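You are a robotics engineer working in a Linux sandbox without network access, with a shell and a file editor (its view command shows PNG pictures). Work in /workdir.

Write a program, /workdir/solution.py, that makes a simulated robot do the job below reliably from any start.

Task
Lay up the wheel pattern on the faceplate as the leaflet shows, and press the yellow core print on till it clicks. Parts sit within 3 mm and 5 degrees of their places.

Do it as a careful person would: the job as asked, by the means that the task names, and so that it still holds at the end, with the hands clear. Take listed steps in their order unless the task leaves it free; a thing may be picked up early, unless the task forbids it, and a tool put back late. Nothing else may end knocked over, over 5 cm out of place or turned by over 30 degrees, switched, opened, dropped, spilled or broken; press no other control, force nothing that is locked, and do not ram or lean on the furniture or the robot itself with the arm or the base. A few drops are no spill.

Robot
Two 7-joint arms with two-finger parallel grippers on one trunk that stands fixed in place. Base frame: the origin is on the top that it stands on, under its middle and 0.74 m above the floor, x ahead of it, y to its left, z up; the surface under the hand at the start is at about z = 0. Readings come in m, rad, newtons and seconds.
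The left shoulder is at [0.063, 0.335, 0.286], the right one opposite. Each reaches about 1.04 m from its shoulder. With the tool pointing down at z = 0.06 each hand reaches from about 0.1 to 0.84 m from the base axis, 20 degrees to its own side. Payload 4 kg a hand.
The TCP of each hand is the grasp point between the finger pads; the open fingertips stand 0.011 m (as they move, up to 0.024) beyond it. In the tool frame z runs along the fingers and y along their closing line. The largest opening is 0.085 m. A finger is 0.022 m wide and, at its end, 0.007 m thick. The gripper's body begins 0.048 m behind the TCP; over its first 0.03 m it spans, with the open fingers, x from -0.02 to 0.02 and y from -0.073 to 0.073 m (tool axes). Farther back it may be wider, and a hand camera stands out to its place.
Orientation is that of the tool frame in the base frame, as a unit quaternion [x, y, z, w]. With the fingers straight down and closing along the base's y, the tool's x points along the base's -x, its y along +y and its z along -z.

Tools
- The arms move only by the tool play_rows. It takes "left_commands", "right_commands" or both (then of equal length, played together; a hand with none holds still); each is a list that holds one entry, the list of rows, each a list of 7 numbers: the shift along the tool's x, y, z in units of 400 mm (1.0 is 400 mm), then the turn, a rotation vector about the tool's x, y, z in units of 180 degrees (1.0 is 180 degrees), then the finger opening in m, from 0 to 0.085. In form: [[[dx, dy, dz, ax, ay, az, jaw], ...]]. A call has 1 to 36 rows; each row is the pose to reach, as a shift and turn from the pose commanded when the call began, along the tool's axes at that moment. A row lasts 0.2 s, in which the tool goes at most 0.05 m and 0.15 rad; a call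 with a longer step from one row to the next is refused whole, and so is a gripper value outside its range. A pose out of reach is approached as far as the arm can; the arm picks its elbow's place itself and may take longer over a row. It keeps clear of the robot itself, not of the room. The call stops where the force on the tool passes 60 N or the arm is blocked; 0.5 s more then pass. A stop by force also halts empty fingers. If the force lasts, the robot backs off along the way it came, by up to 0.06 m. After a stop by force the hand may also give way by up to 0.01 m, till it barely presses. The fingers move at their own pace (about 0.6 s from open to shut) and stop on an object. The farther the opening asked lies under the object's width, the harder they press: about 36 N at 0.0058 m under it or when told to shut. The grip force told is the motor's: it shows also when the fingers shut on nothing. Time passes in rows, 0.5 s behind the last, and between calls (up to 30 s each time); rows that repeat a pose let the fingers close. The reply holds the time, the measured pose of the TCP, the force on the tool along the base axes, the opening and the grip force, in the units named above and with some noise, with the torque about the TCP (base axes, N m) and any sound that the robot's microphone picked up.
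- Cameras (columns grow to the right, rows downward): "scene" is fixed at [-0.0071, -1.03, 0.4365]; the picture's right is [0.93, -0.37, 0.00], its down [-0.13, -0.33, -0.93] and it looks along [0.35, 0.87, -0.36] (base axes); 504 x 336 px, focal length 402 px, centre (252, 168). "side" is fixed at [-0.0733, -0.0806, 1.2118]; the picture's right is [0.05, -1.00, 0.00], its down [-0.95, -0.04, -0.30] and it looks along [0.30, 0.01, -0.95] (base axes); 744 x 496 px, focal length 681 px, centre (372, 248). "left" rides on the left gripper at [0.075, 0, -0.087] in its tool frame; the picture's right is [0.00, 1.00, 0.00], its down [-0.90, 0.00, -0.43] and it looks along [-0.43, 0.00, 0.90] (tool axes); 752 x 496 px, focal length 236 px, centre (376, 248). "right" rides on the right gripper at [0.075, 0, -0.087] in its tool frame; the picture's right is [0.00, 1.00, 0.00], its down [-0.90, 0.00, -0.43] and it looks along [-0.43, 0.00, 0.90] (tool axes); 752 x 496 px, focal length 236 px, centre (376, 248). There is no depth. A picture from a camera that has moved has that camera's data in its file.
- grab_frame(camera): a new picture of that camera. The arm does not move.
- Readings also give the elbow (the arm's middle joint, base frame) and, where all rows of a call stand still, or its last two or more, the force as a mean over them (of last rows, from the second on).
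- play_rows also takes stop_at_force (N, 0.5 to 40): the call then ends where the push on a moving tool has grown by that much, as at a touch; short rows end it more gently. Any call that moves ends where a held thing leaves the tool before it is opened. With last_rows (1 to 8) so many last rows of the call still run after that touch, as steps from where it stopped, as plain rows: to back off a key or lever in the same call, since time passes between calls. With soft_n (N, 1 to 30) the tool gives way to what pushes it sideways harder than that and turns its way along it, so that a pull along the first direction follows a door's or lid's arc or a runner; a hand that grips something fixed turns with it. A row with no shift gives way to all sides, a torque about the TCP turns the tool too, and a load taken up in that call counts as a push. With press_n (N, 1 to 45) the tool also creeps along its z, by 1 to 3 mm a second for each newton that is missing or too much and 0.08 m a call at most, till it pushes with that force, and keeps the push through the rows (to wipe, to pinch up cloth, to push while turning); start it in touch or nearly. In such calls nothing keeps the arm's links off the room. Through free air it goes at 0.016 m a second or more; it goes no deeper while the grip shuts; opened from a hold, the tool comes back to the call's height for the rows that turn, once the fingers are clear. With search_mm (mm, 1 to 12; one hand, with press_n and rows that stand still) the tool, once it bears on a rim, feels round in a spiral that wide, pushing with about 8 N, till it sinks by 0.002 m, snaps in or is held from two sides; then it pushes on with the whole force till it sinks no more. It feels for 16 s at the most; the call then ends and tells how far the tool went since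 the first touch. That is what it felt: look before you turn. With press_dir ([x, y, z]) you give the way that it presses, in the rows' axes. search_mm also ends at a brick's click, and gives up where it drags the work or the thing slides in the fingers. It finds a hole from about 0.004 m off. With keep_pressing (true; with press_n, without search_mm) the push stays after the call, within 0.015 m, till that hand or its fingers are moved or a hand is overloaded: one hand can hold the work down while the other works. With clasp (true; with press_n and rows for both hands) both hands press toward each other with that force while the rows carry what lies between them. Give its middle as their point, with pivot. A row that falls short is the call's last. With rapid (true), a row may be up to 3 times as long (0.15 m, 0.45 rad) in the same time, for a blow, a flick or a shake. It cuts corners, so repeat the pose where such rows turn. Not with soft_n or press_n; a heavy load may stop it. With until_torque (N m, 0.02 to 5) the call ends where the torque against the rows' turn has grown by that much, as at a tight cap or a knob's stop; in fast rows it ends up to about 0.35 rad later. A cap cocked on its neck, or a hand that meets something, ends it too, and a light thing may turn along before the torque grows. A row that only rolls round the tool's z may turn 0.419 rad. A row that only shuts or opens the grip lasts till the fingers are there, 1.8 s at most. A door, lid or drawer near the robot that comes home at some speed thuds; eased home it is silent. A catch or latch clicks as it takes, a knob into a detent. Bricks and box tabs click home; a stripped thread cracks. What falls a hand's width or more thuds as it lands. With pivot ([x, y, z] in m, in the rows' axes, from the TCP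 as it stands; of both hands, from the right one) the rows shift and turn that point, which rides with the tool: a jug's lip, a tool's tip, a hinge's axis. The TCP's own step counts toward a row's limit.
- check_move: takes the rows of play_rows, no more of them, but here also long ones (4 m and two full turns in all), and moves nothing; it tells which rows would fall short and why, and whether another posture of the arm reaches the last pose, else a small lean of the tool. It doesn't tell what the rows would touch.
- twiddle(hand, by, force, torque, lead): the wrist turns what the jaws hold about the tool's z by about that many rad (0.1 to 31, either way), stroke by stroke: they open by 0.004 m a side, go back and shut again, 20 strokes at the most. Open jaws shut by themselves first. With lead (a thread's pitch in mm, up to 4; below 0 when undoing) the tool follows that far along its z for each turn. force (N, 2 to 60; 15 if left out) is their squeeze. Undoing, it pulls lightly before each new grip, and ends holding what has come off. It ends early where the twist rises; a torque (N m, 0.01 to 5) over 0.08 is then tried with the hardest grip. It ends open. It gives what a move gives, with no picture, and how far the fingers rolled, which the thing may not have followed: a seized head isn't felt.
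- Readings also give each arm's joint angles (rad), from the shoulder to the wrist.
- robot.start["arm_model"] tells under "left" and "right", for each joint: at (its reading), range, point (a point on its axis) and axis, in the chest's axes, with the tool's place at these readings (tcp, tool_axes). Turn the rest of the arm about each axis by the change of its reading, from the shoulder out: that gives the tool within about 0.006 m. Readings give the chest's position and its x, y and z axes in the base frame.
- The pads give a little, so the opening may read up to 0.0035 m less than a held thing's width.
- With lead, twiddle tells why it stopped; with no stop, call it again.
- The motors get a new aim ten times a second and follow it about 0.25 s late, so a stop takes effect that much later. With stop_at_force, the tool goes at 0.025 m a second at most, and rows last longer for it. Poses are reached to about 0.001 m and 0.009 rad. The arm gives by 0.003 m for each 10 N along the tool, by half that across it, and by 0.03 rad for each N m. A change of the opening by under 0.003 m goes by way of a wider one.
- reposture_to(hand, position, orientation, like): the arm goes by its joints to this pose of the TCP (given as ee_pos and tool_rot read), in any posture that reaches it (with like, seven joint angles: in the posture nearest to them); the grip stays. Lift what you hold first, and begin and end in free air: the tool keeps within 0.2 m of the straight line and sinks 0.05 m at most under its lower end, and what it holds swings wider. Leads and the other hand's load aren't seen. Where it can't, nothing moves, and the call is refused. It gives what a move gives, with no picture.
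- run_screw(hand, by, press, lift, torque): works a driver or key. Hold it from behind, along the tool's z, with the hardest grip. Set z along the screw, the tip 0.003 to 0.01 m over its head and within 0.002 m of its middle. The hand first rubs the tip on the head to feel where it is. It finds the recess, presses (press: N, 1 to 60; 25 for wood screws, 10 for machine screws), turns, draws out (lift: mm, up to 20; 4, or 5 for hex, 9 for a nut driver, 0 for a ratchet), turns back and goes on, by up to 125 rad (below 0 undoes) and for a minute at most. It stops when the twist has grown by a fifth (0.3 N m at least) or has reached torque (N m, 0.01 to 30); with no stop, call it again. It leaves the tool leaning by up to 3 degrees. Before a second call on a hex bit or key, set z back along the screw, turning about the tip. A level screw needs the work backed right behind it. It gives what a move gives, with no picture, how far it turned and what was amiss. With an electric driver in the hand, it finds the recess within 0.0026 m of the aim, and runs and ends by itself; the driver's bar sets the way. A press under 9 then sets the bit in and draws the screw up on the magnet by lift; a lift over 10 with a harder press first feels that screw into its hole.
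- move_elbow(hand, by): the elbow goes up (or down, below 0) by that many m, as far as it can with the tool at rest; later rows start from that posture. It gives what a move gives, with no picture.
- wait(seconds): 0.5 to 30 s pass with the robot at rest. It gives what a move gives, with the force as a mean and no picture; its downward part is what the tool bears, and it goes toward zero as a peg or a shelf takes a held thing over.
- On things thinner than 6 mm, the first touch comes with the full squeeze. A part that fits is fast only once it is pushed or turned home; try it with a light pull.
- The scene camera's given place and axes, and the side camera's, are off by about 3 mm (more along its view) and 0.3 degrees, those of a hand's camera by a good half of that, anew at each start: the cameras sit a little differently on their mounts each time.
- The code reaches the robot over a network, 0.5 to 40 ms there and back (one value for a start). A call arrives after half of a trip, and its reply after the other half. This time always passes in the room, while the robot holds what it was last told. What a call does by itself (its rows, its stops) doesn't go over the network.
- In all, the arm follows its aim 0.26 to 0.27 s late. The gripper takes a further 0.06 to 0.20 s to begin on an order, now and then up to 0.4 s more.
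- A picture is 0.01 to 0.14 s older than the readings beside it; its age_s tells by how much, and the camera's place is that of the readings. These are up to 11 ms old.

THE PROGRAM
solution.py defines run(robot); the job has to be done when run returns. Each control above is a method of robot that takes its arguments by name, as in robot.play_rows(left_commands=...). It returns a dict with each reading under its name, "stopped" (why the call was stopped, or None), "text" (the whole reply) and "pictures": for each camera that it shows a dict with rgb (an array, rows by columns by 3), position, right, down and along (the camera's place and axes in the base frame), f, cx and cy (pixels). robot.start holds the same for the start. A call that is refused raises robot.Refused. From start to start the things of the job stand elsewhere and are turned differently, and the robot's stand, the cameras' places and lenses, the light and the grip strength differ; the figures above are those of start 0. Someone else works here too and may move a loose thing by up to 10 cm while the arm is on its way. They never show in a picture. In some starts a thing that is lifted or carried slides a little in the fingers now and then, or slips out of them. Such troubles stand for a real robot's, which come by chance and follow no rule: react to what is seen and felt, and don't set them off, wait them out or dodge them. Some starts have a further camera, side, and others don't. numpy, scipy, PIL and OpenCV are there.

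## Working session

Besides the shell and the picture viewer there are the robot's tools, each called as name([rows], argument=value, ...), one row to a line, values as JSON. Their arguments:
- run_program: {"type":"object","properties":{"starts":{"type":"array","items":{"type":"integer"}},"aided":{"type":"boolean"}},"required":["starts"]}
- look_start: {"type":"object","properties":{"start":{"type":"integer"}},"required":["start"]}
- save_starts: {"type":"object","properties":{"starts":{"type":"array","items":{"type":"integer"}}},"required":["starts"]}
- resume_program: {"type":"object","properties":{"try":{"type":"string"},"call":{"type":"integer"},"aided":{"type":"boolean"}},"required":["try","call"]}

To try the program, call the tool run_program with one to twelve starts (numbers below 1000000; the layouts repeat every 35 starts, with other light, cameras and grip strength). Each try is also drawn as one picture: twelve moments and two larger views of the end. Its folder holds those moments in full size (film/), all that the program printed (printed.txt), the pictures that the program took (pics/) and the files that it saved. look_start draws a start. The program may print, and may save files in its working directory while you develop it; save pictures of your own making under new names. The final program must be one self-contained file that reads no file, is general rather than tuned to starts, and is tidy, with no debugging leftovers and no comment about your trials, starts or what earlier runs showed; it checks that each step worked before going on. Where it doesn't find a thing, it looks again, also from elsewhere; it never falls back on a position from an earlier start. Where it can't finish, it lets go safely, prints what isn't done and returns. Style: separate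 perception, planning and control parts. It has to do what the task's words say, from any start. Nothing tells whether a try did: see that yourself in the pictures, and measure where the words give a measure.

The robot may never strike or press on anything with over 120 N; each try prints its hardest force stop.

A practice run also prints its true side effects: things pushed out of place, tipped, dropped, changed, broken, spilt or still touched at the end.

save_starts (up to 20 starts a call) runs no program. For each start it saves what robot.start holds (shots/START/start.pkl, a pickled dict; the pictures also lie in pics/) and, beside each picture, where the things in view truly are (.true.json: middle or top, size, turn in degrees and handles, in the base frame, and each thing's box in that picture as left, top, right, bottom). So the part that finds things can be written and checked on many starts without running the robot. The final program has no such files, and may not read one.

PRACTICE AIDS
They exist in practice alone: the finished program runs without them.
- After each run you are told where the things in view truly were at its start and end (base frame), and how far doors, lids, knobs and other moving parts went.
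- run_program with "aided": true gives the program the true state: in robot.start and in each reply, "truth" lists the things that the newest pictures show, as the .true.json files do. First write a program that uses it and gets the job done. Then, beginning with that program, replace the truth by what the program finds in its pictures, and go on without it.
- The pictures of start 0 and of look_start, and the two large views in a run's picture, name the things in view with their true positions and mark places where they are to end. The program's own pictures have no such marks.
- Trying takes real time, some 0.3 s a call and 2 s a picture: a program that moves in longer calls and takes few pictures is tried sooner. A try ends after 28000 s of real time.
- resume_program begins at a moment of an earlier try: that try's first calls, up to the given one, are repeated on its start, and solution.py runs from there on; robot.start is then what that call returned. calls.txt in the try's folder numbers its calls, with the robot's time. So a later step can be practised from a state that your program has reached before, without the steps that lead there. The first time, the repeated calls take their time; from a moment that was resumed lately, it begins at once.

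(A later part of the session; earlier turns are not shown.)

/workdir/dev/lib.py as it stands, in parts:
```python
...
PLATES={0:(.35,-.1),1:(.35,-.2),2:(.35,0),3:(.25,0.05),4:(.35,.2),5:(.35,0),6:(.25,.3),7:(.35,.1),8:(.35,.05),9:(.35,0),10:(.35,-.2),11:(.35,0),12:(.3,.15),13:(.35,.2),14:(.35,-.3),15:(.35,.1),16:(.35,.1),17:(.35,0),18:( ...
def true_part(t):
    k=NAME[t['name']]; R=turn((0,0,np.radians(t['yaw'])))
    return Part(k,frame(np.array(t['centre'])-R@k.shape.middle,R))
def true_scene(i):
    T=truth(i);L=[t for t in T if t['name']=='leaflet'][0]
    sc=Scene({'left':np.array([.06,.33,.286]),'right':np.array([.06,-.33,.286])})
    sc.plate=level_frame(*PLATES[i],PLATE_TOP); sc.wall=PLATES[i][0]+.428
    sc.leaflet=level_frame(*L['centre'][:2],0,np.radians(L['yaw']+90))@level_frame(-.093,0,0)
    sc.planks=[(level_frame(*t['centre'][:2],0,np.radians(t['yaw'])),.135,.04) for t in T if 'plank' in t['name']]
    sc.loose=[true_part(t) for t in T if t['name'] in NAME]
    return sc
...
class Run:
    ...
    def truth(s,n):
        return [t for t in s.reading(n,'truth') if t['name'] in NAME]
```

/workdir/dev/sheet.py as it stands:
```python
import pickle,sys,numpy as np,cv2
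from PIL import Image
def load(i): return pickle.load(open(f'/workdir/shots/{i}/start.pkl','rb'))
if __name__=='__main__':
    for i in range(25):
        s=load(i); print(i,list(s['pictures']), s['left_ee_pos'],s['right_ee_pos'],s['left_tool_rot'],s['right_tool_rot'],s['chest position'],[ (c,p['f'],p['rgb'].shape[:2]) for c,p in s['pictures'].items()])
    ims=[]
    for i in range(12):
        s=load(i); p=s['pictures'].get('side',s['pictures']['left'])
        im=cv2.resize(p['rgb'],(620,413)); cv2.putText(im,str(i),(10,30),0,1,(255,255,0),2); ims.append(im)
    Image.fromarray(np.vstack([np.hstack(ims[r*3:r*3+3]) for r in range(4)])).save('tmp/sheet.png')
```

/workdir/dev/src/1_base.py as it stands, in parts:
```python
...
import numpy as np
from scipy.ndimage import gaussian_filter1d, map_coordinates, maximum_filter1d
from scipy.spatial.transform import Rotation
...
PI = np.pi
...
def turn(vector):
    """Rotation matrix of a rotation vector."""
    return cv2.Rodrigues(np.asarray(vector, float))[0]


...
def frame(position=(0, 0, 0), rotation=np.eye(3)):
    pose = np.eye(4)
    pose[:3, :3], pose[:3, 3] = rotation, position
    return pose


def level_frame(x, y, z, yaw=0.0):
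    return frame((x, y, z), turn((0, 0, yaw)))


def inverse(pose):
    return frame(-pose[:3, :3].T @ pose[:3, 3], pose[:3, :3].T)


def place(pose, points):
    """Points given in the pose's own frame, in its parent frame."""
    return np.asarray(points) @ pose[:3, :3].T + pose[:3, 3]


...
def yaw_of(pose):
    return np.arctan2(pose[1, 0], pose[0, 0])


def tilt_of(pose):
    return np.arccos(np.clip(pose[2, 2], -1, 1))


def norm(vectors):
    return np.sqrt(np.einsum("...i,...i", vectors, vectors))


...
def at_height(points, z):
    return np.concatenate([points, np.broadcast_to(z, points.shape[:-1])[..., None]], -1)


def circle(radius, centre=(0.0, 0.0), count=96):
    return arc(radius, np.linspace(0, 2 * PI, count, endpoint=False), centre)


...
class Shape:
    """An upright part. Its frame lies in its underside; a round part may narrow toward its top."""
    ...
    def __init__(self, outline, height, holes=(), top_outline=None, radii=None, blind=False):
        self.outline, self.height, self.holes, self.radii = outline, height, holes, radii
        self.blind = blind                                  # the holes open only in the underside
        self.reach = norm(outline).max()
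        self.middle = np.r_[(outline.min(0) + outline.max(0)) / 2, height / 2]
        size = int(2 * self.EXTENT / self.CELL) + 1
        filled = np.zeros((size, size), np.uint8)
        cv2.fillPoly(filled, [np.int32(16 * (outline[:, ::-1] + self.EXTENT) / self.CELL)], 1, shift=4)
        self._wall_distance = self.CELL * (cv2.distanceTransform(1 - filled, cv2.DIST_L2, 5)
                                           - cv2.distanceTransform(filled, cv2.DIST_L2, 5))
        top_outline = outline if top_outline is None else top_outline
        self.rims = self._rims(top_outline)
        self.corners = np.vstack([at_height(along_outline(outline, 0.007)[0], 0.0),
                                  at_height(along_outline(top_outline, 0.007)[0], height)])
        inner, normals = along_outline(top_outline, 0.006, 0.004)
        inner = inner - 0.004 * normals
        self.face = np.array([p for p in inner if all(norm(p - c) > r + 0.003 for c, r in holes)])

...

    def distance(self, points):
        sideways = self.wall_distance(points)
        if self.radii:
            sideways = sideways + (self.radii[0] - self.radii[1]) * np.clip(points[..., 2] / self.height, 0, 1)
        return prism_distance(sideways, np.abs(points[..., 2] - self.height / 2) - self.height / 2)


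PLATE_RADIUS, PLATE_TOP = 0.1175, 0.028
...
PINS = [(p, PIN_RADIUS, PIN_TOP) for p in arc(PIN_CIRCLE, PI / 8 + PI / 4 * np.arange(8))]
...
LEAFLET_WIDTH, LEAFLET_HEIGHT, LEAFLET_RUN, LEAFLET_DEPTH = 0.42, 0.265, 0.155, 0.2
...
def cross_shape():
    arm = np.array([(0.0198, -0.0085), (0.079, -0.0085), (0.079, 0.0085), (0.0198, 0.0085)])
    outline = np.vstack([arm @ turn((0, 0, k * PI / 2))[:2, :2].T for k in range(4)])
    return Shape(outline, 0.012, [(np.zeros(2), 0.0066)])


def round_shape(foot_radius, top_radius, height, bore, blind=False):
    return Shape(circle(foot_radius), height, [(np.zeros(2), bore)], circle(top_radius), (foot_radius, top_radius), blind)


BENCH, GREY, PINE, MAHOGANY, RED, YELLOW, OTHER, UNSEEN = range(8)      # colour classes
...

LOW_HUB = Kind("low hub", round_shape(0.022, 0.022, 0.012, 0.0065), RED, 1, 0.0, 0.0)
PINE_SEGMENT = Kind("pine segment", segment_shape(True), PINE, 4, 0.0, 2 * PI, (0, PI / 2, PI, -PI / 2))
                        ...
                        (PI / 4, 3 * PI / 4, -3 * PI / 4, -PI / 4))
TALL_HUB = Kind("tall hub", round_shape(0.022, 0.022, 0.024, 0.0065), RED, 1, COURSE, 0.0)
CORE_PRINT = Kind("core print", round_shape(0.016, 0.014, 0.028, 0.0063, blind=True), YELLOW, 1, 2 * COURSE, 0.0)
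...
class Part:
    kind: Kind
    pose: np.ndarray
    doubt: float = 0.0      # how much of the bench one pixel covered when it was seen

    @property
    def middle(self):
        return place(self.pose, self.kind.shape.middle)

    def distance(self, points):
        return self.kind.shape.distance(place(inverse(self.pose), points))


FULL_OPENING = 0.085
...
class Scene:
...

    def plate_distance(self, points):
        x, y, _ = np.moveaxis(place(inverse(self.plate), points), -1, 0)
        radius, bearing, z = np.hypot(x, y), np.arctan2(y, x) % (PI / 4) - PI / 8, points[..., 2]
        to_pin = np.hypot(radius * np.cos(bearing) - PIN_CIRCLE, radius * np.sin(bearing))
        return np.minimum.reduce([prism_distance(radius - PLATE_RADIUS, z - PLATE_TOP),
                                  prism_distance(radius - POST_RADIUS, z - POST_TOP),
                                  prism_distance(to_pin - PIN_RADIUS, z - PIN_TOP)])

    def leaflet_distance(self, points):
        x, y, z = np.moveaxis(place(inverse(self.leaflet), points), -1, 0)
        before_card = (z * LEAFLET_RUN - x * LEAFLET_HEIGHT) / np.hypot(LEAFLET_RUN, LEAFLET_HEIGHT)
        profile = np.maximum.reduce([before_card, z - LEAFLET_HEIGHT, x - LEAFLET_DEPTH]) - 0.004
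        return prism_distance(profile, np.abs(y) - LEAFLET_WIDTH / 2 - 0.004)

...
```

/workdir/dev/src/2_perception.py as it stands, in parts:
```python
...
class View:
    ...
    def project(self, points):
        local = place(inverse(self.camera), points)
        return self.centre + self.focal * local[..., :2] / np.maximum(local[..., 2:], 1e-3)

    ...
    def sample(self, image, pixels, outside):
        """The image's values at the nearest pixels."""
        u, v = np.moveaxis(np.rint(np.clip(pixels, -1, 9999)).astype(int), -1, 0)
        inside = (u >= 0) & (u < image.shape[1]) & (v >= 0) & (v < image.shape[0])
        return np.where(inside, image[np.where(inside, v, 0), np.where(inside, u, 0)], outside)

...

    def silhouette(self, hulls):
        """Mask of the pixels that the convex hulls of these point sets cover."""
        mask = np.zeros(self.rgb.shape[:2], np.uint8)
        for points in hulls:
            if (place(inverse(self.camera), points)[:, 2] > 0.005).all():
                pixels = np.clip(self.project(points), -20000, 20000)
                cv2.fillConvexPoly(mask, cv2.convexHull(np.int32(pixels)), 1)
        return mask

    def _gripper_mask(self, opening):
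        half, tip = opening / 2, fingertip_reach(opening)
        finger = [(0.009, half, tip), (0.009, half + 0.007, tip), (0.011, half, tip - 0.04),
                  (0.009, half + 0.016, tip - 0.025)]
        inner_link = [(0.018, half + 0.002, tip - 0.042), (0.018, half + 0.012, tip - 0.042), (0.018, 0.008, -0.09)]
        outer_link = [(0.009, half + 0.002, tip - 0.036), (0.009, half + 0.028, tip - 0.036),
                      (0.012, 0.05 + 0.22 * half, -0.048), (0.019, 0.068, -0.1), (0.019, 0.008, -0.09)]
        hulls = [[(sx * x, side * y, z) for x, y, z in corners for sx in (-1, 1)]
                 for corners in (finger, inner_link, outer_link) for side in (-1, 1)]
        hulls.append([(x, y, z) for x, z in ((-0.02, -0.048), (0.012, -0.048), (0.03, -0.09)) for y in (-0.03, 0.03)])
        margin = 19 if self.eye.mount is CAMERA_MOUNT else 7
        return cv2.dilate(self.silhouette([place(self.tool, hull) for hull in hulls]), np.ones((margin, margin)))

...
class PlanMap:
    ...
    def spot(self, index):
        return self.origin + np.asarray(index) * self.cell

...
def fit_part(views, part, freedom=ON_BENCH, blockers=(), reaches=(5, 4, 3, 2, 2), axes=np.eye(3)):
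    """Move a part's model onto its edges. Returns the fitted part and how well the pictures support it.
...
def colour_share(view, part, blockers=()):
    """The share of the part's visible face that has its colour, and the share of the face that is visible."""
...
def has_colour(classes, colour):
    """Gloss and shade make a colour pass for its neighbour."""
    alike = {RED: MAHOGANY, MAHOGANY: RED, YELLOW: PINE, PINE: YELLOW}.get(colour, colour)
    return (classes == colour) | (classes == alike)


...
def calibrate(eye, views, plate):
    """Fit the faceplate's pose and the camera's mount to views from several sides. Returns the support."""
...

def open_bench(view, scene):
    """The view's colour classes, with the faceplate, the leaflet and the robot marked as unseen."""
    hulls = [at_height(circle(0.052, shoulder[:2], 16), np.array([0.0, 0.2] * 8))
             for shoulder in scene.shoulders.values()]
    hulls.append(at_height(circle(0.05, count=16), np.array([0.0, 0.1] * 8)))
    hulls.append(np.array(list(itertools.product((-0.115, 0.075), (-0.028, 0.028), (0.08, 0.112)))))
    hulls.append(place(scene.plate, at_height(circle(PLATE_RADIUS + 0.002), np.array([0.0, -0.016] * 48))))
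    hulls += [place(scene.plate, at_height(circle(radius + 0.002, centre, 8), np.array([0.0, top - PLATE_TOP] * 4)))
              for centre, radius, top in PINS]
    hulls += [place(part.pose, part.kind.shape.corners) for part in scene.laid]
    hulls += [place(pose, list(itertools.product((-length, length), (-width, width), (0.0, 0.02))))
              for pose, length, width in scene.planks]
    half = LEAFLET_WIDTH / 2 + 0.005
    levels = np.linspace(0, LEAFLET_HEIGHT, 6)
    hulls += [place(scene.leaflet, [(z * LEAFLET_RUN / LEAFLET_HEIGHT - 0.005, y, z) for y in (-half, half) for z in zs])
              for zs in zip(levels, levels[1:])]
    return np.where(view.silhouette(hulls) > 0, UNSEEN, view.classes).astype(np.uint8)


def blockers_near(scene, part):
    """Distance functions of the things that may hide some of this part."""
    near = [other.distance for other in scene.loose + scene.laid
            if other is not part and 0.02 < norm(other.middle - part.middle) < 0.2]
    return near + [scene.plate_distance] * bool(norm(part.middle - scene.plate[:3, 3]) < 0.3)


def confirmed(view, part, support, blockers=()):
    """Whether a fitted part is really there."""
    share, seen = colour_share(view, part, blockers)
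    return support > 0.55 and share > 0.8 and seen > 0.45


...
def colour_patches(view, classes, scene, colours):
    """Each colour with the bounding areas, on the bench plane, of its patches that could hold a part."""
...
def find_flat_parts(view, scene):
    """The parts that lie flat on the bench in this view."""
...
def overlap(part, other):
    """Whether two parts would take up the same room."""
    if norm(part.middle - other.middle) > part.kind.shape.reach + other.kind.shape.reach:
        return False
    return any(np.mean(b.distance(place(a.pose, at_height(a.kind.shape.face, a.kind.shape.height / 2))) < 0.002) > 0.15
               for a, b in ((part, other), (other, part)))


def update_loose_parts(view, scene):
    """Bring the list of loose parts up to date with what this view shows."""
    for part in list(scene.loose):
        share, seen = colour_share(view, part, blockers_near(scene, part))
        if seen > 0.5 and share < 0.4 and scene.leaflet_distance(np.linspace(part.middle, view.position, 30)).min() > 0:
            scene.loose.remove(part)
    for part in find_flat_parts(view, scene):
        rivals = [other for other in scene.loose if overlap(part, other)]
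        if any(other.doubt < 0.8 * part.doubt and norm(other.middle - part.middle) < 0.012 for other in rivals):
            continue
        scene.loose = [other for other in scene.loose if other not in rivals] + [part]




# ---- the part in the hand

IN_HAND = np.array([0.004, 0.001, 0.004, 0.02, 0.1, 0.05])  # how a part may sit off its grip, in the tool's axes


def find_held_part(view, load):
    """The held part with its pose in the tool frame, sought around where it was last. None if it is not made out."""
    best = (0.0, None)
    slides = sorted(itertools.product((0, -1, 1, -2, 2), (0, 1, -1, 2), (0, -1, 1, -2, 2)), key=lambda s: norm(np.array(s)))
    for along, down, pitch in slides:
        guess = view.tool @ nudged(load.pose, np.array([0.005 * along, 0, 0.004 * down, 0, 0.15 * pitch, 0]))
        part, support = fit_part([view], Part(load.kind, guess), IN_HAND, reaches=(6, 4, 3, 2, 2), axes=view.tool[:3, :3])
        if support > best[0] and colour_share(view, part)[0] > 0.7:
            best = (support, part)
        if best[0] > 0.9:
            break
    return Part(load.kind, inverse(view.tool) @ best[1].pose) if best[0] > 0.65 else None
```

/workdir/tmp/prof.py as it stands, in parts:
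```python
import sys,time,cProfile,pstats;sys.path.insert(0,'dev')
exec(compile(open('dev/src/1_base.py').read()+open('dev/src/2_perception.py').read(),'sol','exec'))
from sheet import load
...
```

View /workdir/tmp/a.png

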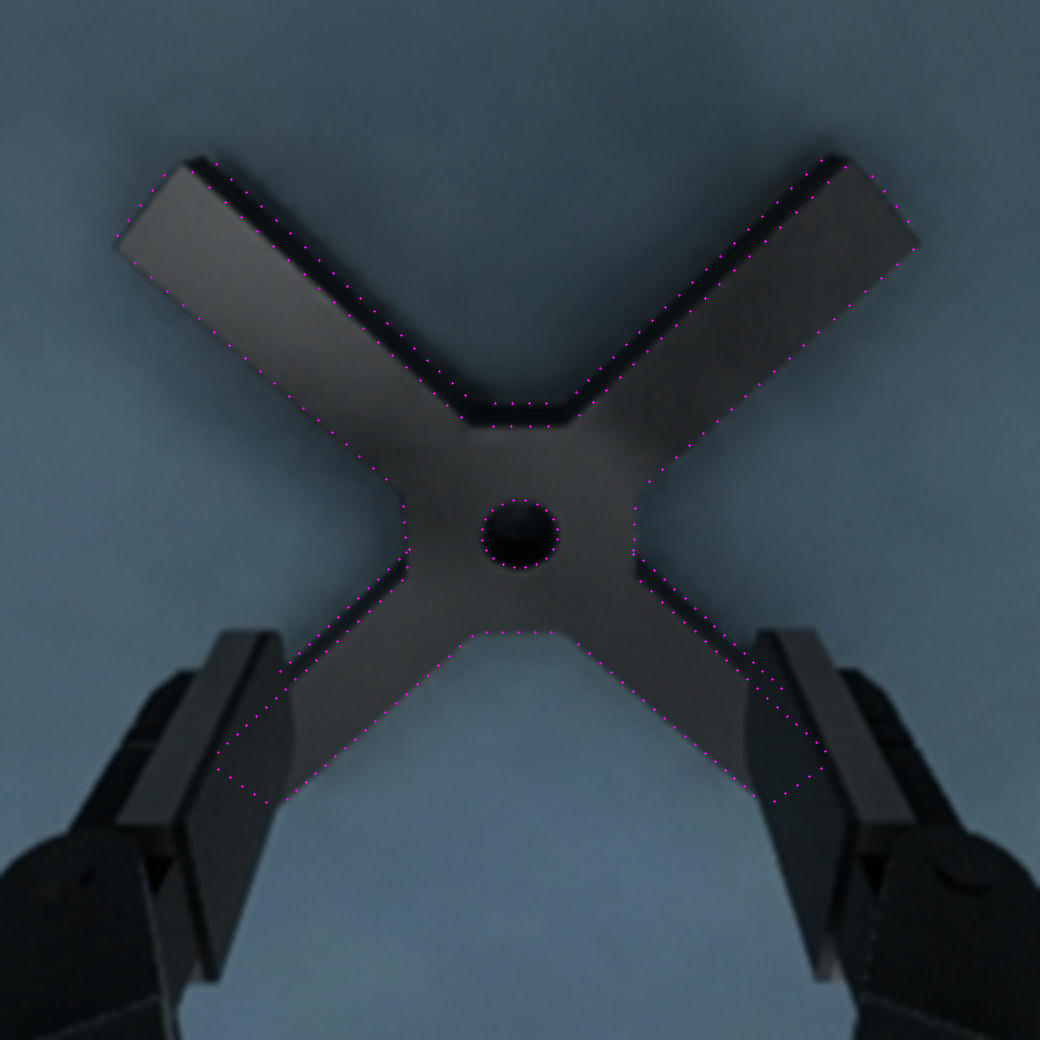

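```bash
cd /workdir; python - <<'E'
p='dev/src/1_base.py'; s=open(p).read()
s=s.replace("round_shape(0.022, 0.022, 0.012, 0.0065)","round_shape(0.0218, 0.0218, 0.012, 0.0063)").replace("round_shape(0.022, 0.022, 0.024, 0.0065)","round_shape(0.0218, 0.0218, 0.024, 0.0063)")
s=s.replace("[(0.0198, -0.0085), (0.079, -0.0085), (0.079, 0.0085), (0.0198, 0.0085)]","[(0.0198, -0.0086), (0.079, -0.0086), (0.079, 0.0086), (0.0198, 0.0086)]").replace("[(np.zeros(2), 0.0066)]","[(np.zeros(2), 0.0067)]")
s=s.replace('''        self.middle = np.r_[(outline.min(0) + outline.max(0)) / 2, height / 2]
''','''        self.middle = np.r_[(outline.min(0) + outline.max(0)) / 2, height / 2]
        self.flip = frame((0, 0, height), turn((PI, 0, 0)))                 # turns it upside down in its place
        self.reversible = top_outline is None
''')
s=s.replace('''    return Shape(circle(foot_radius), height, [(np.zeros(2), bore)], circle(top_radius), (foot_radius, top_radius), blind)''',
'''    top = circle(top_radius) if top_radius < foot_radius else None
    return Shape(circle(foot_radius), height, [(np.zeros(2), bore)], top, (foot_radius, top_radius), blind)''')
s=s.replace('''    def distance(self, points):
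        return self.kind.shape.distance(place(inverse(self.pose), points))
''','''    @property
    def flat(self):
        """Whether it lies flat on the bench."""
        return tilt_of(self.pose) < 0.01 and abs(self.pose[2, 3]) < 0.0005

    def distance(self, points):
        return self.kind.shape.distance(place(inverse(self.pose), points))
''')
s=s.replace('''    def plate_distance(self, points):''','''    def forget(self, part):
        self.loose = [other for other in self.loose if other is not part]

    def plate_distance(self, points):''')
open(p,'w').write(s)

p='dev/src/2_perception.py'; s=open(p).read()
old=s[s.index("    def silhouette(self, hulls):"):s.index("    def _gripper_mask")]
s=s.replace(old,'''    def silhouette(self, hulls, parts=()):
        """Mask of the pixels that these parts and the convex hulls of these point sets cover."""
        slices = [place(part.pose, at_height(part.kind.shape.outline, z))
                  for part in parts for z in np.linspace(0, part.kind.shape.height, 6)]
        mask = np.zeros(self.rgb.shape[:2], np.uint8)
        for k, points in enumerate([*slices, *hulls]):
            if (place(inverse(self.camera), points)[:, 2] > 0.005).all():
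                pixels = np.int32(np.clip(self.project(points), -20000, 20000))
                cv2.fillPoly(mask, [pixels if k < len(slices) else cv2.convexHull(pixels)], 1)
        return mask

''')
old=s[s.index("def open_bench("):s.index("def blockers_near")]
s=s.replace(old,'''def pin_hulls(scene):
    return [place(scene.plate, at_height(circle(radius + 0.002, centre, 8), np.array([0.0, top - PLATE_TOP] * 4)))
            for centre, radius, top in PINS]


def fixture_hulls(scene):
    """Convex point sets for the robot, the faceplate, the planks and the leaflet, each with its colours."""
    grey = [at_height(circle(0.052, shoulder[:2], 16), np.array([0.0, 0.2] * 8))
            for shoulder in scene.shoulders.values()]
    grey.append(at_height(circle(0.05, count=16), np.array([0.0, 0.1] * 8)))
    grey.append(np.array(list(itertools.product((-0.115, 0.075), (-0.028, 0.028), (0.08, 0.112)))))
    grey.append(place(scene.plate, at_height(circle(PLATE_RADIUS + 0.002), np.array([0.0, -0.016] * 48))))
    planks = [place(pose, list(itertools.product((-length, length), (-width, width), (0.0, 0.02))))
              for pose, length, width in scene.planks]
    half, levels = LEAFLET_WIDTH / 2 + 0.005, np.linspace(0, LEAFLET_HEIGHT, 6)
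    card = [place(scene.leaflet, [(z * LEAFLET_RUN / LEAFLET_HEIGHT - 0.005, y, z) for y in (-half, half) for z in zs])
            for zs in zip(levels, levels[1:])]
    return [(hull, colours) for hulls, colours in ((grey + pin_hulls(scene), [GREY]), (planks, [MAHOGANY, RED]),
                                                   (card, [GREY, PINE, MAHOGANY, RED, YELLOW])) for hull in hulls]


def open_bench(view, scene):
    """The view's colour classes, with the fixtures and what is laid on them marked as unseen."""
    covered = view.silhouette([hull for hull, _ in fixture_hulls(scene)], scene.laid)
    return np.where(covered > 0, UNSEEN, view.classes).astype(np.uint8)


''')
old=s[s.index("def update_loose_parts"):s.index("# ---- the part in the hand")]
s=s.replace(old,'''def update_loose_parts(view, scene):
    """Bring the list of loose parts up to date with what this view shows."""
    for part in scene.loose:
        share, seen = colour_share(view, part, blockers_near(scene, part))
        if seen > 0.5 and share < 0.4 and scene.leaflet_distance(np.linspace(part.middle, view.position, 30)).min() > 0:
            scene.forget(part)
    for part in find_flat_parts(view, scene):
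        rivals = [other for other in scene.loose if overlap(part, other)]
        if not any(not other.flat or other.doubt < 0.8 * part.doubt and norm(other.middle - part.middle) < 0.012
                   for other in rivals):
            scene.loose = [other for other in scene.loose if other not in rivals] + [part]


NEARLY_KNOWN = np.array([0.003, 0.003, 0.002, 0.04, 0.04, 0.04])


def confirm_part(view, scene, part):
    """The loose part as a close view shows it now. None if it is not where it was."""
    update_loose_parts(view, scene)
    if part.flat:
        return next((other for other in scene.loose if other is not part and other.kind is part.kind
                     and norm(other.middle - part.middle) < 0.015), None)
    blockers = blockers_near(scene, part)
    fitted, support = fit_part([view], part, NEARLY_KNOWN, blockers)
    if part not in scene.loose or not confirmed(view, fitted, support, blockers):
        return None
    part.pose = fitted.pose
    return part


# ---- a part that may lie any way up and on top of anything

ANYHOW = np.array([0.01, 0.01, 0.01, 0.3, 0.3, 0.3])


def colour_evidence(view, scene, colour):
    """For each pixel, from -1 to 1, how it speaks for a part of this colour that is not yet known."""
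    def covered(hulls, parts):
        return cv2.dilate(view.silhouette(hulls, parts), np.ones((5, 5))) > 0

    parts = scene.loose + scene.laid
    same = covered([hull for hull, colours in fixture_hulls(scene) if colour in colours],
                   [part for part in parts if part.kind.colour == colour])
    alike = covered([], [part for part in parts if has_colour(part.kind.colour, colour)])
    match = has_colour(view.classes, colour)
    unexplained = match & ~same & ~(alike & (view.classes != colour))
    return np.select([view.classes == UNSEEN, unexplained, match, covered(pin_hulls(scene), parts)],
                     [0.0, 1.0, 0.4, -0.4], -1.0)


def unexplained_spots(view, scene, kind):
    """Places where the view shows this kind's colour and nothing known accounts for it."""
    classes = np.where(colour_evidence(view, scene, kind.colour) == 1, view.classes, UNSEEN)
    return [np.r_[area.mean(0), 0.02] for _, area in colour_patches(view, classes, scene, [kind.colour])]


def filling_poses(views, scene, kind, spot):
    """Poses near a spot in which a part of this kind fills the room that its colour marks in all views."""
    shape, cell, random = kind.shape, 0.003, np.random.default_rng(0)
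    origin = np.r_[spot[:2] - shape.reach - 0.06, -cell]
    size = np.int32(np.array([2 * shape.reach + 0.12] * 2 + [0.14]) / cell)
    cells = origin + cell * np.indices(size).reshape(3, -1).T
    evidence = np.mean([view.sample(colour_evidence(view, scene, kind.colour), view.project(cells), 0.0)
                        for view in views], 0)
    evidence[(cells[:, 2] < 0) | (scene.distance(cells) < -0.001)] = -1.0
    evidence = gaussian_filter(evidence.reshape(size), 0.8)
    inside = np.vstack([at_height(shape.face, z) for z in (0.003, shape.height - 0.003)]) - shape.middle

    def filling(middles, rotations):
        points = middles[:, None] + inside @ rotations.as_matrix().transpose(0, 2, 1)
        return evidence[tuple(np.clip(np.int32((points - origin) / cell + 0.5), 0, size - 1).T)].mean(0)

    count, climbers, tries = 12000, 60, 50
    angles = random.uniform(-PI, PI, (count, 3))
    angles[:, 1] = np.arccos(angles[:, 1] / PI) if shape.radii else random.normal(0, 0.4, count)
    rotations = Rotation.from_euler("ZYZ", angles)
    middles = (random.choice(cells[evidence.ravel() >= 0.7 * evidence.max()], count)
               - rotations.apply(random.choice(inside, count)))
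    best = np.argsort(-filling(middles, rotations))[:climbers]
    for spread in np.geomspace(0.006, 0.001, 12):
        steps = random.normal(0, spread, (climbers * tries, 6)) * (np.arange(climbers * tries) % tries > 0)[:, None]
        middles = middles[np.repeat(best, tries)] + steps[:, :3]
        rotations = Rotation.from_rotvec(steps[:, 3:] / shape.reach) * rotations[np.repeat(best, tries)]
        scores = filling(middles, rotations)
        best = tries * np.arange(climbers) + scores.reshape(climbers, tries).argmax(1)
    return [frame(middles[k], rotations[k].as_matrix()) @ frame(-shape.middle)
            for k in best[np.argsort(-scores[best])] if scores[k] > 0.15]


def find_stray_part(views, scene, kind, spot, guesses=()):
    """A part of this kind, not yet known, from close views of a spot. None if there is none."""
    shape, best = kind.shape, (0.6, None)
    for pose in [*guesses, *filling_poses(views, scene, kind, spot)[:20]]:
        for start in (pose, pose @ shape.flip)[:2 - shape.reversible]:
            blockers = blockers_near(scene, Part(kind, start))
            part, support = fit_part(views, Part(kind, start), ANYHOW, blockers, (6, 5, 4, 3, 2, 2))
            if (support > best[0] and not any(overlap(part, other) for other in scene.loose + scene.laid)
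                    and np.mean([colour_share(view, part, blockers)[0] for view in views]) > 0.7):
                best = (support, part)
        if best[0] > 0.88:
            break
    part = best[1]
    if part and shape.reversible and tilt_of(part.pose) > PI / 2:
        part.pose = part.pose @ shape.flip
    if part and tilt_of(part.pose) < 0.05 and abs(part.middle[2] - shape.middle[2]) < 0.003:
        part = fit_part(views, Part(kind, level_frame(*part.pose[:2, 3], 0.0, yaw_of(part.pose))))[0]
    return part


''')
s=s.replace('''    return any(np.mean(b.distance(place(a.pose, at_height(a.kind.shape.face, a.kind.shape.height / 2))) < 0.002) > 0.15
               for a, b in ((part, other), (other, part)))''','''    return any(np.mean(b.distance(place(a.pose, at_height(a.kind.shape.face, a.kind.shape.height / 2))) < 0.002) > 0.15
               for a, b in ((part, other), (other, part)))''')
open(p,'w').write(s)
p='dev/src/1_base.py'; s=open(p).read()
s=s.replace("from scipy.ndimage import gaussian_filter1d,","from scipy.ndimage import gaussian_filter, gaussian_filter1d,")
open(p,'w').write(s)
E
cat > tmp/v2.py <<'E'
import sys; sys.path.insert(0,'/workdir/dev')
from lib import *
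R=Run('/workdir/runs/011_start16'); R.calibrate(level_frame(*PLATES[16],PLATE_TOP))
sc=true_scene(16); sc.loose=[]; sc.laid=[true_part(t) for t in R.truth(313) if t['name']!='core print']; print(len(sc.laid))
for ns in ((310,313,360),(313,360),(310,313)):
    V=[R.view(n) for n in ns]
    print(unexplained_spots(V[0],sc,CORE_PRINT))
    t=time.time(); P=filling_poses(V,sc,CORE_PRINT,np.array([.49,-.12,.02])); t1=time.time()-t
    p=find_stray_part(V,sc,CORE_PRINT,np.array([.49,-.12,.02])); print(len(P),round(t1,1),round(time.time()-t,1),p and (p.middle,p.pose[:3,2]))
E
python tmp/v2.py
```

```text
11
[array([ 0.5065, -0.1218,  0.02  ])]
60 0.7 5.4 None
[array([ 0.5082, -0.1214,  0.02  ])]
60 0.6 4.2 (array([ 0.5023, -0.1282,  0.0165]), array([-0.2007,  0.1124,  0.9732]))
[array([ 0.5065, -0.1218,  0.02  ])]
60 0.6 4.0 (array([ 0.5017, -0.1279,  0.0196]), array([-0.0947, -0.0716,  0.9929]))
```

```bash
cd /workdir; wc -l dev/src/*.py dev/*.py; cat dev/src/1_base.py
```

```text
   334 dev/src/1_base.py
   614 dev/src/2_perception.py
   268 dev/src/3_planning.py
   156 dev/src/4_control.py
   244 dev/src/5_job.py
     6 dev/build.py
    26 dev/events.py
    11 dev/exp.py
    24 dev/explore_head.py
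    56 dev/hook.py
    50 dev/lib.py
    16 dev/m1.py
    11 dev/m2.py
    71 dev/m3.py
    43 dev/m4.py
    32 dev/m5.py
    11 dev/sheet.py
    23 dev/slides.py
    31 dev/t_percept.py
    15 dev/t_plan.py
     9 dev/traces.py
    11 dev/truth.py
    33 dev/util.py
  2095 total
"""Lay up the wheel pattern on the faceplate and press the core print on.

The order is the leaflet's: low hub, four notched pine segments, spoke cross in their notches,
four mahogany segments with their joints over the spokes, tall hub, core print.

The file has five parts: dimensions, perception, planning, control and the job itself.
Lengths are in metres and angles in radians. A pose is a 4 x 4 matrix in the base frame.
"""
import functools
import itertools
from dataclasses import dataclass, field, replace

import cv2
import numpy as np
from scipy.ndimage import gaussian_filter, gaussian_filter1d, map_coordinates, maximum_filter1d
from scipy.spatial.transform import Rotation

# ======================================================================================
# Frames and dimensions
# ======================================================================================

PI = np.pi
UP = np.array([0.0, 0.0, 1.0])


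def turn(vector):
    """Rotation matrix of a rotation vector."""
    return cv2.Rodrigues(np.asarray(vector, float))[0]


def turn_vector(rotation):
    return Rotation.from_matrix(rotation).as_rotvec()


def frame(position=(0, 0, 0), rotation=np.eye(3)):
    pose = np.eye(4)
    pose[:3, :3], pose[:3, 3] = rotation, position
    return pose


def level_frame(x, y, z, yaw=0.0):
    return frame((x, y, z), turn((0, 0, yaw)))


def inverse(pose):
    return frame(-pose[:3, :3].T @ pose[:3, 3], pose[:3, :3].T)


def place(pose, points):
    """Points given in the pose's own frame, in its parent frame."""
    return np.asarray(points) @ pose[:3, :3].T + pose[:3, 3]


def nudged(pose, step):
    """The pose shifted by step[:3] and turned about its origin by step[3:], in the parent's axes."""
    return frame(pose[:3, 3] + step[:3], turn(step[3:]) @ pose[:3, :3])


def difference(pose, reference):
    """The step that nudges the reference onto the pose."""
    return np.r_[pose[:3, 3] - reference[:3, 3], turn_vector(pose[:3, :3] @ reference[:3, :3].T)]


def raised(pose, height):
    """A pose, or a stack of poses, moved straight up."""
    return pose + height * np.outer((0, 0, 1, 0), (0, 0, 0, 1))


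def wrap(angle):
    return (angle + PI) % (2 * PI) - PI


def yaw_of(pose):
    return np.arctan2(pose[1, 0], pose[0, 0])


def tilt_of(pose):
    return np.arccos(np.clip(pose[2, 2], -1, 1))


def norm(vectors):
    return np.sqrt(np.einsum("...i,...i", vectors, vectors))


def arc(radius, angles, centre=(0.0, 0.0)):
    return np.stack([np.cos(angles), np.sin(angles)], -1) * radius + centre


def at_height(points, z):
    return np.concatenate([points, np.broadcast_to(z, points.shape[:-1])[..., None]], -1)


def circle(radius, centre=(0.0, 0.0), count=96):
    return arc(radius, np.linspace(0, 2 * PI, count, endpoint=False), centre)


def along_outline(outline, spacing, corner_gap=0.0):
    """Evenly spaced points on an anticlockwise outline, with their outward normals."""
    closed = np.vstack([outline, outline[:1]])
    run = np.r_[0, np.cumsum(norm(np.diff(closed, axis=0)))]
    count = max(int(run[-1] / spacing), 14)
    stations = (np.arange(count) + 0.5) * run[-1] / count

    def at(distance):
        return np.column_stack([np.interp(distance % run[-1], run, axis) for axis in closed.T])

    gap = max(corner_gap, 1e-4)
    points, behind, ahead = at(stations), at(stations - gap), at(stations + gap)
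    tangents = (ahead - behind) / norm(ahead - behind)[:, None]
    smooth = norm(ahead - behind) > 1.97 * gap if corner_gap else np.full(count, True)
    return points[smooth], np.column_stack([tangents[:, 1], -tangents[:, 0]])[smooth]


def prism_distance(sideways, upward):
    """Signed distance to a prism, from the signed distances to its wall and to its caps."""
    return np.hypot(np.maximum(sideways, 0), np.maximum(upward, 0)) + np.minimum(np.maximum(sideways, upward), 0)


class Shape:
    """An upright part. Its frame lies in its underside; a round part may narrow toward its top."""

    CELL, EXTENT = 0.0005, 0.13

    def __init__(self, outline, height, holes=(), top_outline=None, radii=None, blind=False):
        self.outline, self.height, self.holes, self.radii = outline, height, holes, radii
        self.blind = blind                                  # the holes open only in the underside
        self.reach = norm(outline).max()
        self.middle = np.r_[(outline.min(0) + outline.max(0)) / 2, height / 2]
        self.flip = frame((0, 0, height), turn((PI, 0, 0)))                 # turns it upside down in its place
        self.reversible = top_outline is None
        size = int(2 * self.EXTENT / self.CELL) + 1
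        filled = np.zeros((size, size), np.uint8)
        cv2.fillPoly(filled, [np.int32(16 * (outline[:, ::-1] + self.EXTENT) / self.CELL)], 1, shift=4)
        self._wall_distance = self.CELL * (cv2.distanceTransform(1 - filled, cv2.DIST_L2, 5)
                                           - cv2.distanceTransform(filled, cv2.DIST_L2, 5))
        top_outline = outline if top_outline is None else top_outline
        self.rims = self._rims(top_outline)
        self.corners = np.vstack([at_height(along_outline(outline, 0.007)[0], 0.0),
                                  at_height(along_outline(top_outline, 0.007)[0], height)])
        inner, normals = along_outline(top_outline, 0.006, 0.004)
        inner = inner - 0.004 * normals
        self.face = np.array([p for p in inner if all(norm(p - c) > r + 0.003 for c, r in holes)])

    def _rims(self, top_outline):
        """Points on the edges of both faces: place, wall normal, face normal (+-1), is a hole's."""
        rims = []
        for outline, z, face in ((top_outline, self.height, 1.0), (self.outline, 0.0, -1.0)):
            points, normals = along_outline(outline, 0.002 if self.radii else 0.003, 0.0015)
            rims.append((at_height(points, z), at_height(normals, 0.0), face, False))
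            for centre, radius in () if self.blind and z else self.holes:
                normals = circle(1.0, count=20)
                rims.append((at_height(centre + radius * normals, z), at_height(-normals, 0.0), face, True))
        return [np.concatenate([np.broadcast_to(rim[k], rim[0].shape if k < 2 else len(rim[0])) for rim in rims])
                for k in range(4)]

    def wall_distance(self, points):
        """Signed distance to the outline, for points in the part's frame."""
        near = np.clip(points[..., :2], -self.EXTENT, self.EXTENT)
        cells = np.rint((near + self.EXTENT) / self.CELL).astype(int)
        return self._wall_distance[cells[..., 0], cells[..., 1]] + norm(points[..., :2] - near)

    def distance(self, points):
        sideways = self.wall_distance(points)
        if self.radii:
            sideways = sideways + (self.radii[0] - self.radii[1]) * np.clip(points[..., 2] / self.height, 0, 1)
        return prism_distance(sideways, np.abs(points[..., 2] - self.height / 2) - self.height / 2)


PLATE_RADIUS, PLATE_TOP = 0.1175, 0.028
PIN_CIRCLE, PIN_RADIUS, PIN_TOP = 0.086, 0.004, PLATE_TOP + 0.044
POST_RADIUS, POST_TOP = 0.006, PLATE_TOP + 0.062            # the centre pin
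PINS = [(p, PIN_RADIUS, PIN_TOP) for p in arc(PIN_CIRCLE, PI / 8 + PI / 4 * np.arange(8))]
PINS.append((np.zeros(2), POST_RADIUS, POST_TOP))
RING_INNER, RING_OUTER, COURSE = 0.068, 0.104, 0.024
RING_CENTRE = np.array([-PIN_CIRCLE, 0.0])                  # in a segment's frame
LEAFLET_WIDTH, LEAFLET_HEIGHT, LEAFLET_RUN, LEAFLET_DEPTH = 0.42, 0.265, 0.155, 0.2
PLANKS_HEIGHT = 0.055


def segment_shape(notched):
    """A quarter ring whose frame is at the middle of its centre line, x pointing outward."""
    outer_end, inner_end = PI / 4 - 0.0007 / RING_OUTER, PI / 4 - 0.0007 / RING_INNER
    outer = arc(RING_OUTER, np.linspace(-outer_end, outer_end, 60), RING_CENTRE)
    inner = arc(RING_INNER, np.linspace(inner_end, -inner_end, 60), RING_CENTRE)
    top = None
    if notched:
        half = 0.0097
        mouth = np.sqrt(RING_INNER ** 2 - half ** 2)
        notch = np.array([(mouth, half), (0.0803, half), (0.0803, -half), (mouth, -half)]) + RING_CENTRE
        top = np.vstack([outer, inner[inner[:, 1] > half], notch, inner[inner[:, 1] < -half]])
    holes = [(centre, 0.0046) for centre in arc(PIN_CIRCLE, np.array([-PI / 8, PI / 8]), RING_CENTRE)]
    return Shape(np.vstack([outer, inner]), COURSE, holes, top)


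def cross_shape():
    arm = np.array([(0.0198, -0.0086), (0.079, -0.0086), (0.079, 0.0086), (0.0198, 0.0086)])
    outline = np.vstack([arm @ turn((0, 0, k * PI / 2))[:2, :2].T for k in range(4)])
    return Shape(outline, 0.012, [(np.zeros(2), 0.0067)])


def round_shape(foot_radius, top_radius, height, bore, blind=False):
    top = circle(top_radius) if top_radius < foot_radius else None
    return Shape(circle(foot_radius), height, [(np.zeros(2), bore)], top, (foot_radius, top_radius), blind)


BENCH, GREY, PINE, MAHOGANY, RED, YELLOW, OTHER, UNSEEN = range(8)      # colour classes


@dataclass(eq=False)
class Kind:
    name: str
    shape: Shape
    colour: int
    count: int
    level: float            # height of its underside over the faceplate, when laid
    symmetry: float         # the turn that leaves it the same; 0 for a round part
    seat_angles: tuple = (0.0,)


LOW_HUB = Kind("low hub", round_shape(0.0218, 0.0218, 0.012, 0.0063), RED, 1, 0.0, 0.0)
PINE_SEGMENT = Kind("pine segment", segment_shape(True), PINE, 4, 0.0, 2 * PI, (0, PI / 2, PI, -PI / 2))
CROSS = Kind("spoke cross", cross_shape(), GREY, 1, 0.012, PI / 2)
MAHOGANY_SEGMENT = Kind("mahogany segment", segment_shape(False), MAHOGANY, 4, COURSE, 2 * PI,
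                        (PI / 4, 3 * PI / 4, -3 * PI / 4, -PI / 4))
TALL_HUB = Kind("tall hub", round_shape(0.0218, 0.0218, 0.024, 0.0063), RED, 1, COURSE, 0.0)
CORE_PRINT = Kind("core print", round_shape(0.016, 0.014, 0.028, 0.0063, blind=True), YELLOW, 1, 2 * COURSE, 0.0)
LEAFLET_ORDER = (LOW_HUB, PINE_SEGMENT, CROSS, MAHOGANY_SEGMENT, TALL_HUB, CORE_PRINT)
SEGMENTS = (PINE_SEGMENT, MAHOGANY_SEGMENT)


@dataclass(eq=False)
class Part:
    kind: Kind
    pose: np.ndarray
    doubt: float = 0.0      # how much of the bench one pixel covered when it was seen

    @property
    def middle(self):
        return place(self.pose, self.kind.shape.middle)

    @property
    def flat(self):
        """Whether it lies flat on the bench."""
        return tilt_of(self.pose) < 0.01 and abs(self.pose[2, 3]) < 0.0005

    def distance(self, points):
        return self.kind.shape.distance(place(inverse(self.pose), points))


FULL_OPENING = 0.085
FINGERS_DOWN = np.diag([1.0, -1.0, -1.0])                   # the tool's x along the base's x
CAMERA_MOUNT = frame((0.075, 0.0, -0.0872), turn((0, -np.radians(25.5), 0)) @ turn((0, 0, PI / 2)))


def fingertip_reach(opening):
    """How far the fingertips stand beyond the TCP."""
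    return np.interp(opening, (0, 0.02, 0.036, 0.05, 0.065, 0.085), (0.0242, 0.0242, 0.023, 0.0211, 0.0177, 0.011))


def tool_pose(position, yaw, lean=(0.0, 0.0)):
    """Fingers down, the camera's side toward yaw, then leaned about the tool's own x and y."""
    return frame(position, turn((0, 0, yaw)) @ FINGERS_DOWN @ turn((lean[0], lean[1], 0)))


def yaw_and_lean(pose):
    """The inverse of tool_pose."""
    rotation = pose[:3, :3] @ FINGERS_DOWN
    yaw = np.arctan2(rotation[1, 0] - rotation[0, 1], rotation[0, 0] + rotation[1, 1])
    return yaw, turn_vector(FINGERS_DOWN @ turn((0, 0, -yaw)) @ pose[:3, :3])[:2]


@dataclass
class Scene:
    """What is known about the bench."""
    shoulders: dict
    plate: np.ndarray = None
    leaflet: np.ndarray = None                      # at the middle of its lower edge, x pointing behind it
    wall: float = None                              # x of the bench's far edge
    planks: list = field(default_factory=list)      # (pose, half length, half width)
    loose: list = field(default_factory=list)
    laid: list = field(default_factory=list)

    def still_to_lay(self, kind):
        return kind.count - sum(part.kind is kind for part in self.laid)

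    def forget(self, part):
        self.loose = [other for other in self.loose if other is not part]

    def plate_distance(self, points):
        x, y, _ = np.moveaxis(place(inverse(self.plate), points), -1, 0)
        radius, bearing, z = np.hypot(x, y), np.arctan2(y, x) % (PI / 4) - PI / 8, points[..., 2]
        to_pin = np.hypot(radius * np.cos(bearing) - PIN_CIRCLE, radius * np.sin(bearing))
        return np.minimum.reduce([prism_distance(radius - PLATE_RADIUS, z - PLATE_TOP),
                                  prism_distance(radius - POST_RADIUS, z - POST_TOP),
                                  prism_distance(to_pin - PIN_RADIUS, z - PIN_TOP)])

    def leaflet_distance(self, points):
        x, y, z = np.moveaxis(place(inverse(self.leaflet), points), -1, 0)
        before_card = (z * LEAFLET_RUN - x * LEAFLET_HEIGHT) / np.hypot(LEAFLET_RUN, LEAFLET_HEIGHT)
        profile = np.maximum.reduce([before_card, z - LEAFLET_HEIGHT, x - LEAFLET_DEPTH]) - 0.004
        return prism_distance(profile, np.abs(y) - LEAFLET_WIDTH / 2 - 0.004)

    def robot_distance(self, points):
        """Distance to the camera mast with its foot and to the arms' columns."""
        x, y, z = np.moveaxis(points, -1, 0)
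        nearest = np.minimum.reduce([
            prism_distance(np.hypot(x, y) - 0.05, z - 0.1),
            prism_distance(np.maximum(np.abs(x + 0.02) - 0.095, np.abs(y) - 0.028), z - 0.112),
            np.hypot(x + 0.27 * np.maximum(z - 0.1, 0), y) - 0.025])
        for shoulder in self.shoulders.values():
            radius = np.interp(z, (0.17, 0.24), (0.05, 0.072))
            nearest = np.minimum(nearest, norm(points[..., :2] - shoulder[:2]) - radius)
        return nearest

    def distance(self, points, ignore=()):
        """Distance from each point to the nearest thing on or behind the bench."""
        nearest = np.minimum.reduce([self.wall - points[..., 0], self.robot_distance(points),
                                     self.leaflet_distance(points)])
        low = points[..., 2] < POST_TOP + 0.06
        points = points[low]
        if len(points):
            gaps = [self.plate_distance(points)]
            for pose, length, width in self.planks:
                x, y, z = place(inverse(pose), points).T
                gaps.append(prism_distance(np.maximum(np.abs(x) - length, np.abs(y) - width), z - PLANKS_HEIGHT))
            gaps = np.min(gaps, 0)
            for part in self.loose + self.laid:
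                close = norm(points - part.middle) < part.kind.shape.reach + 0.06
                if part not in ignore and close.any():
                    gaps[close] = np.minimum(gaps[close], part.distance(points[close]))
            nearest[low] = np.minimum(nearest[low], gaps)
        return nearest
```

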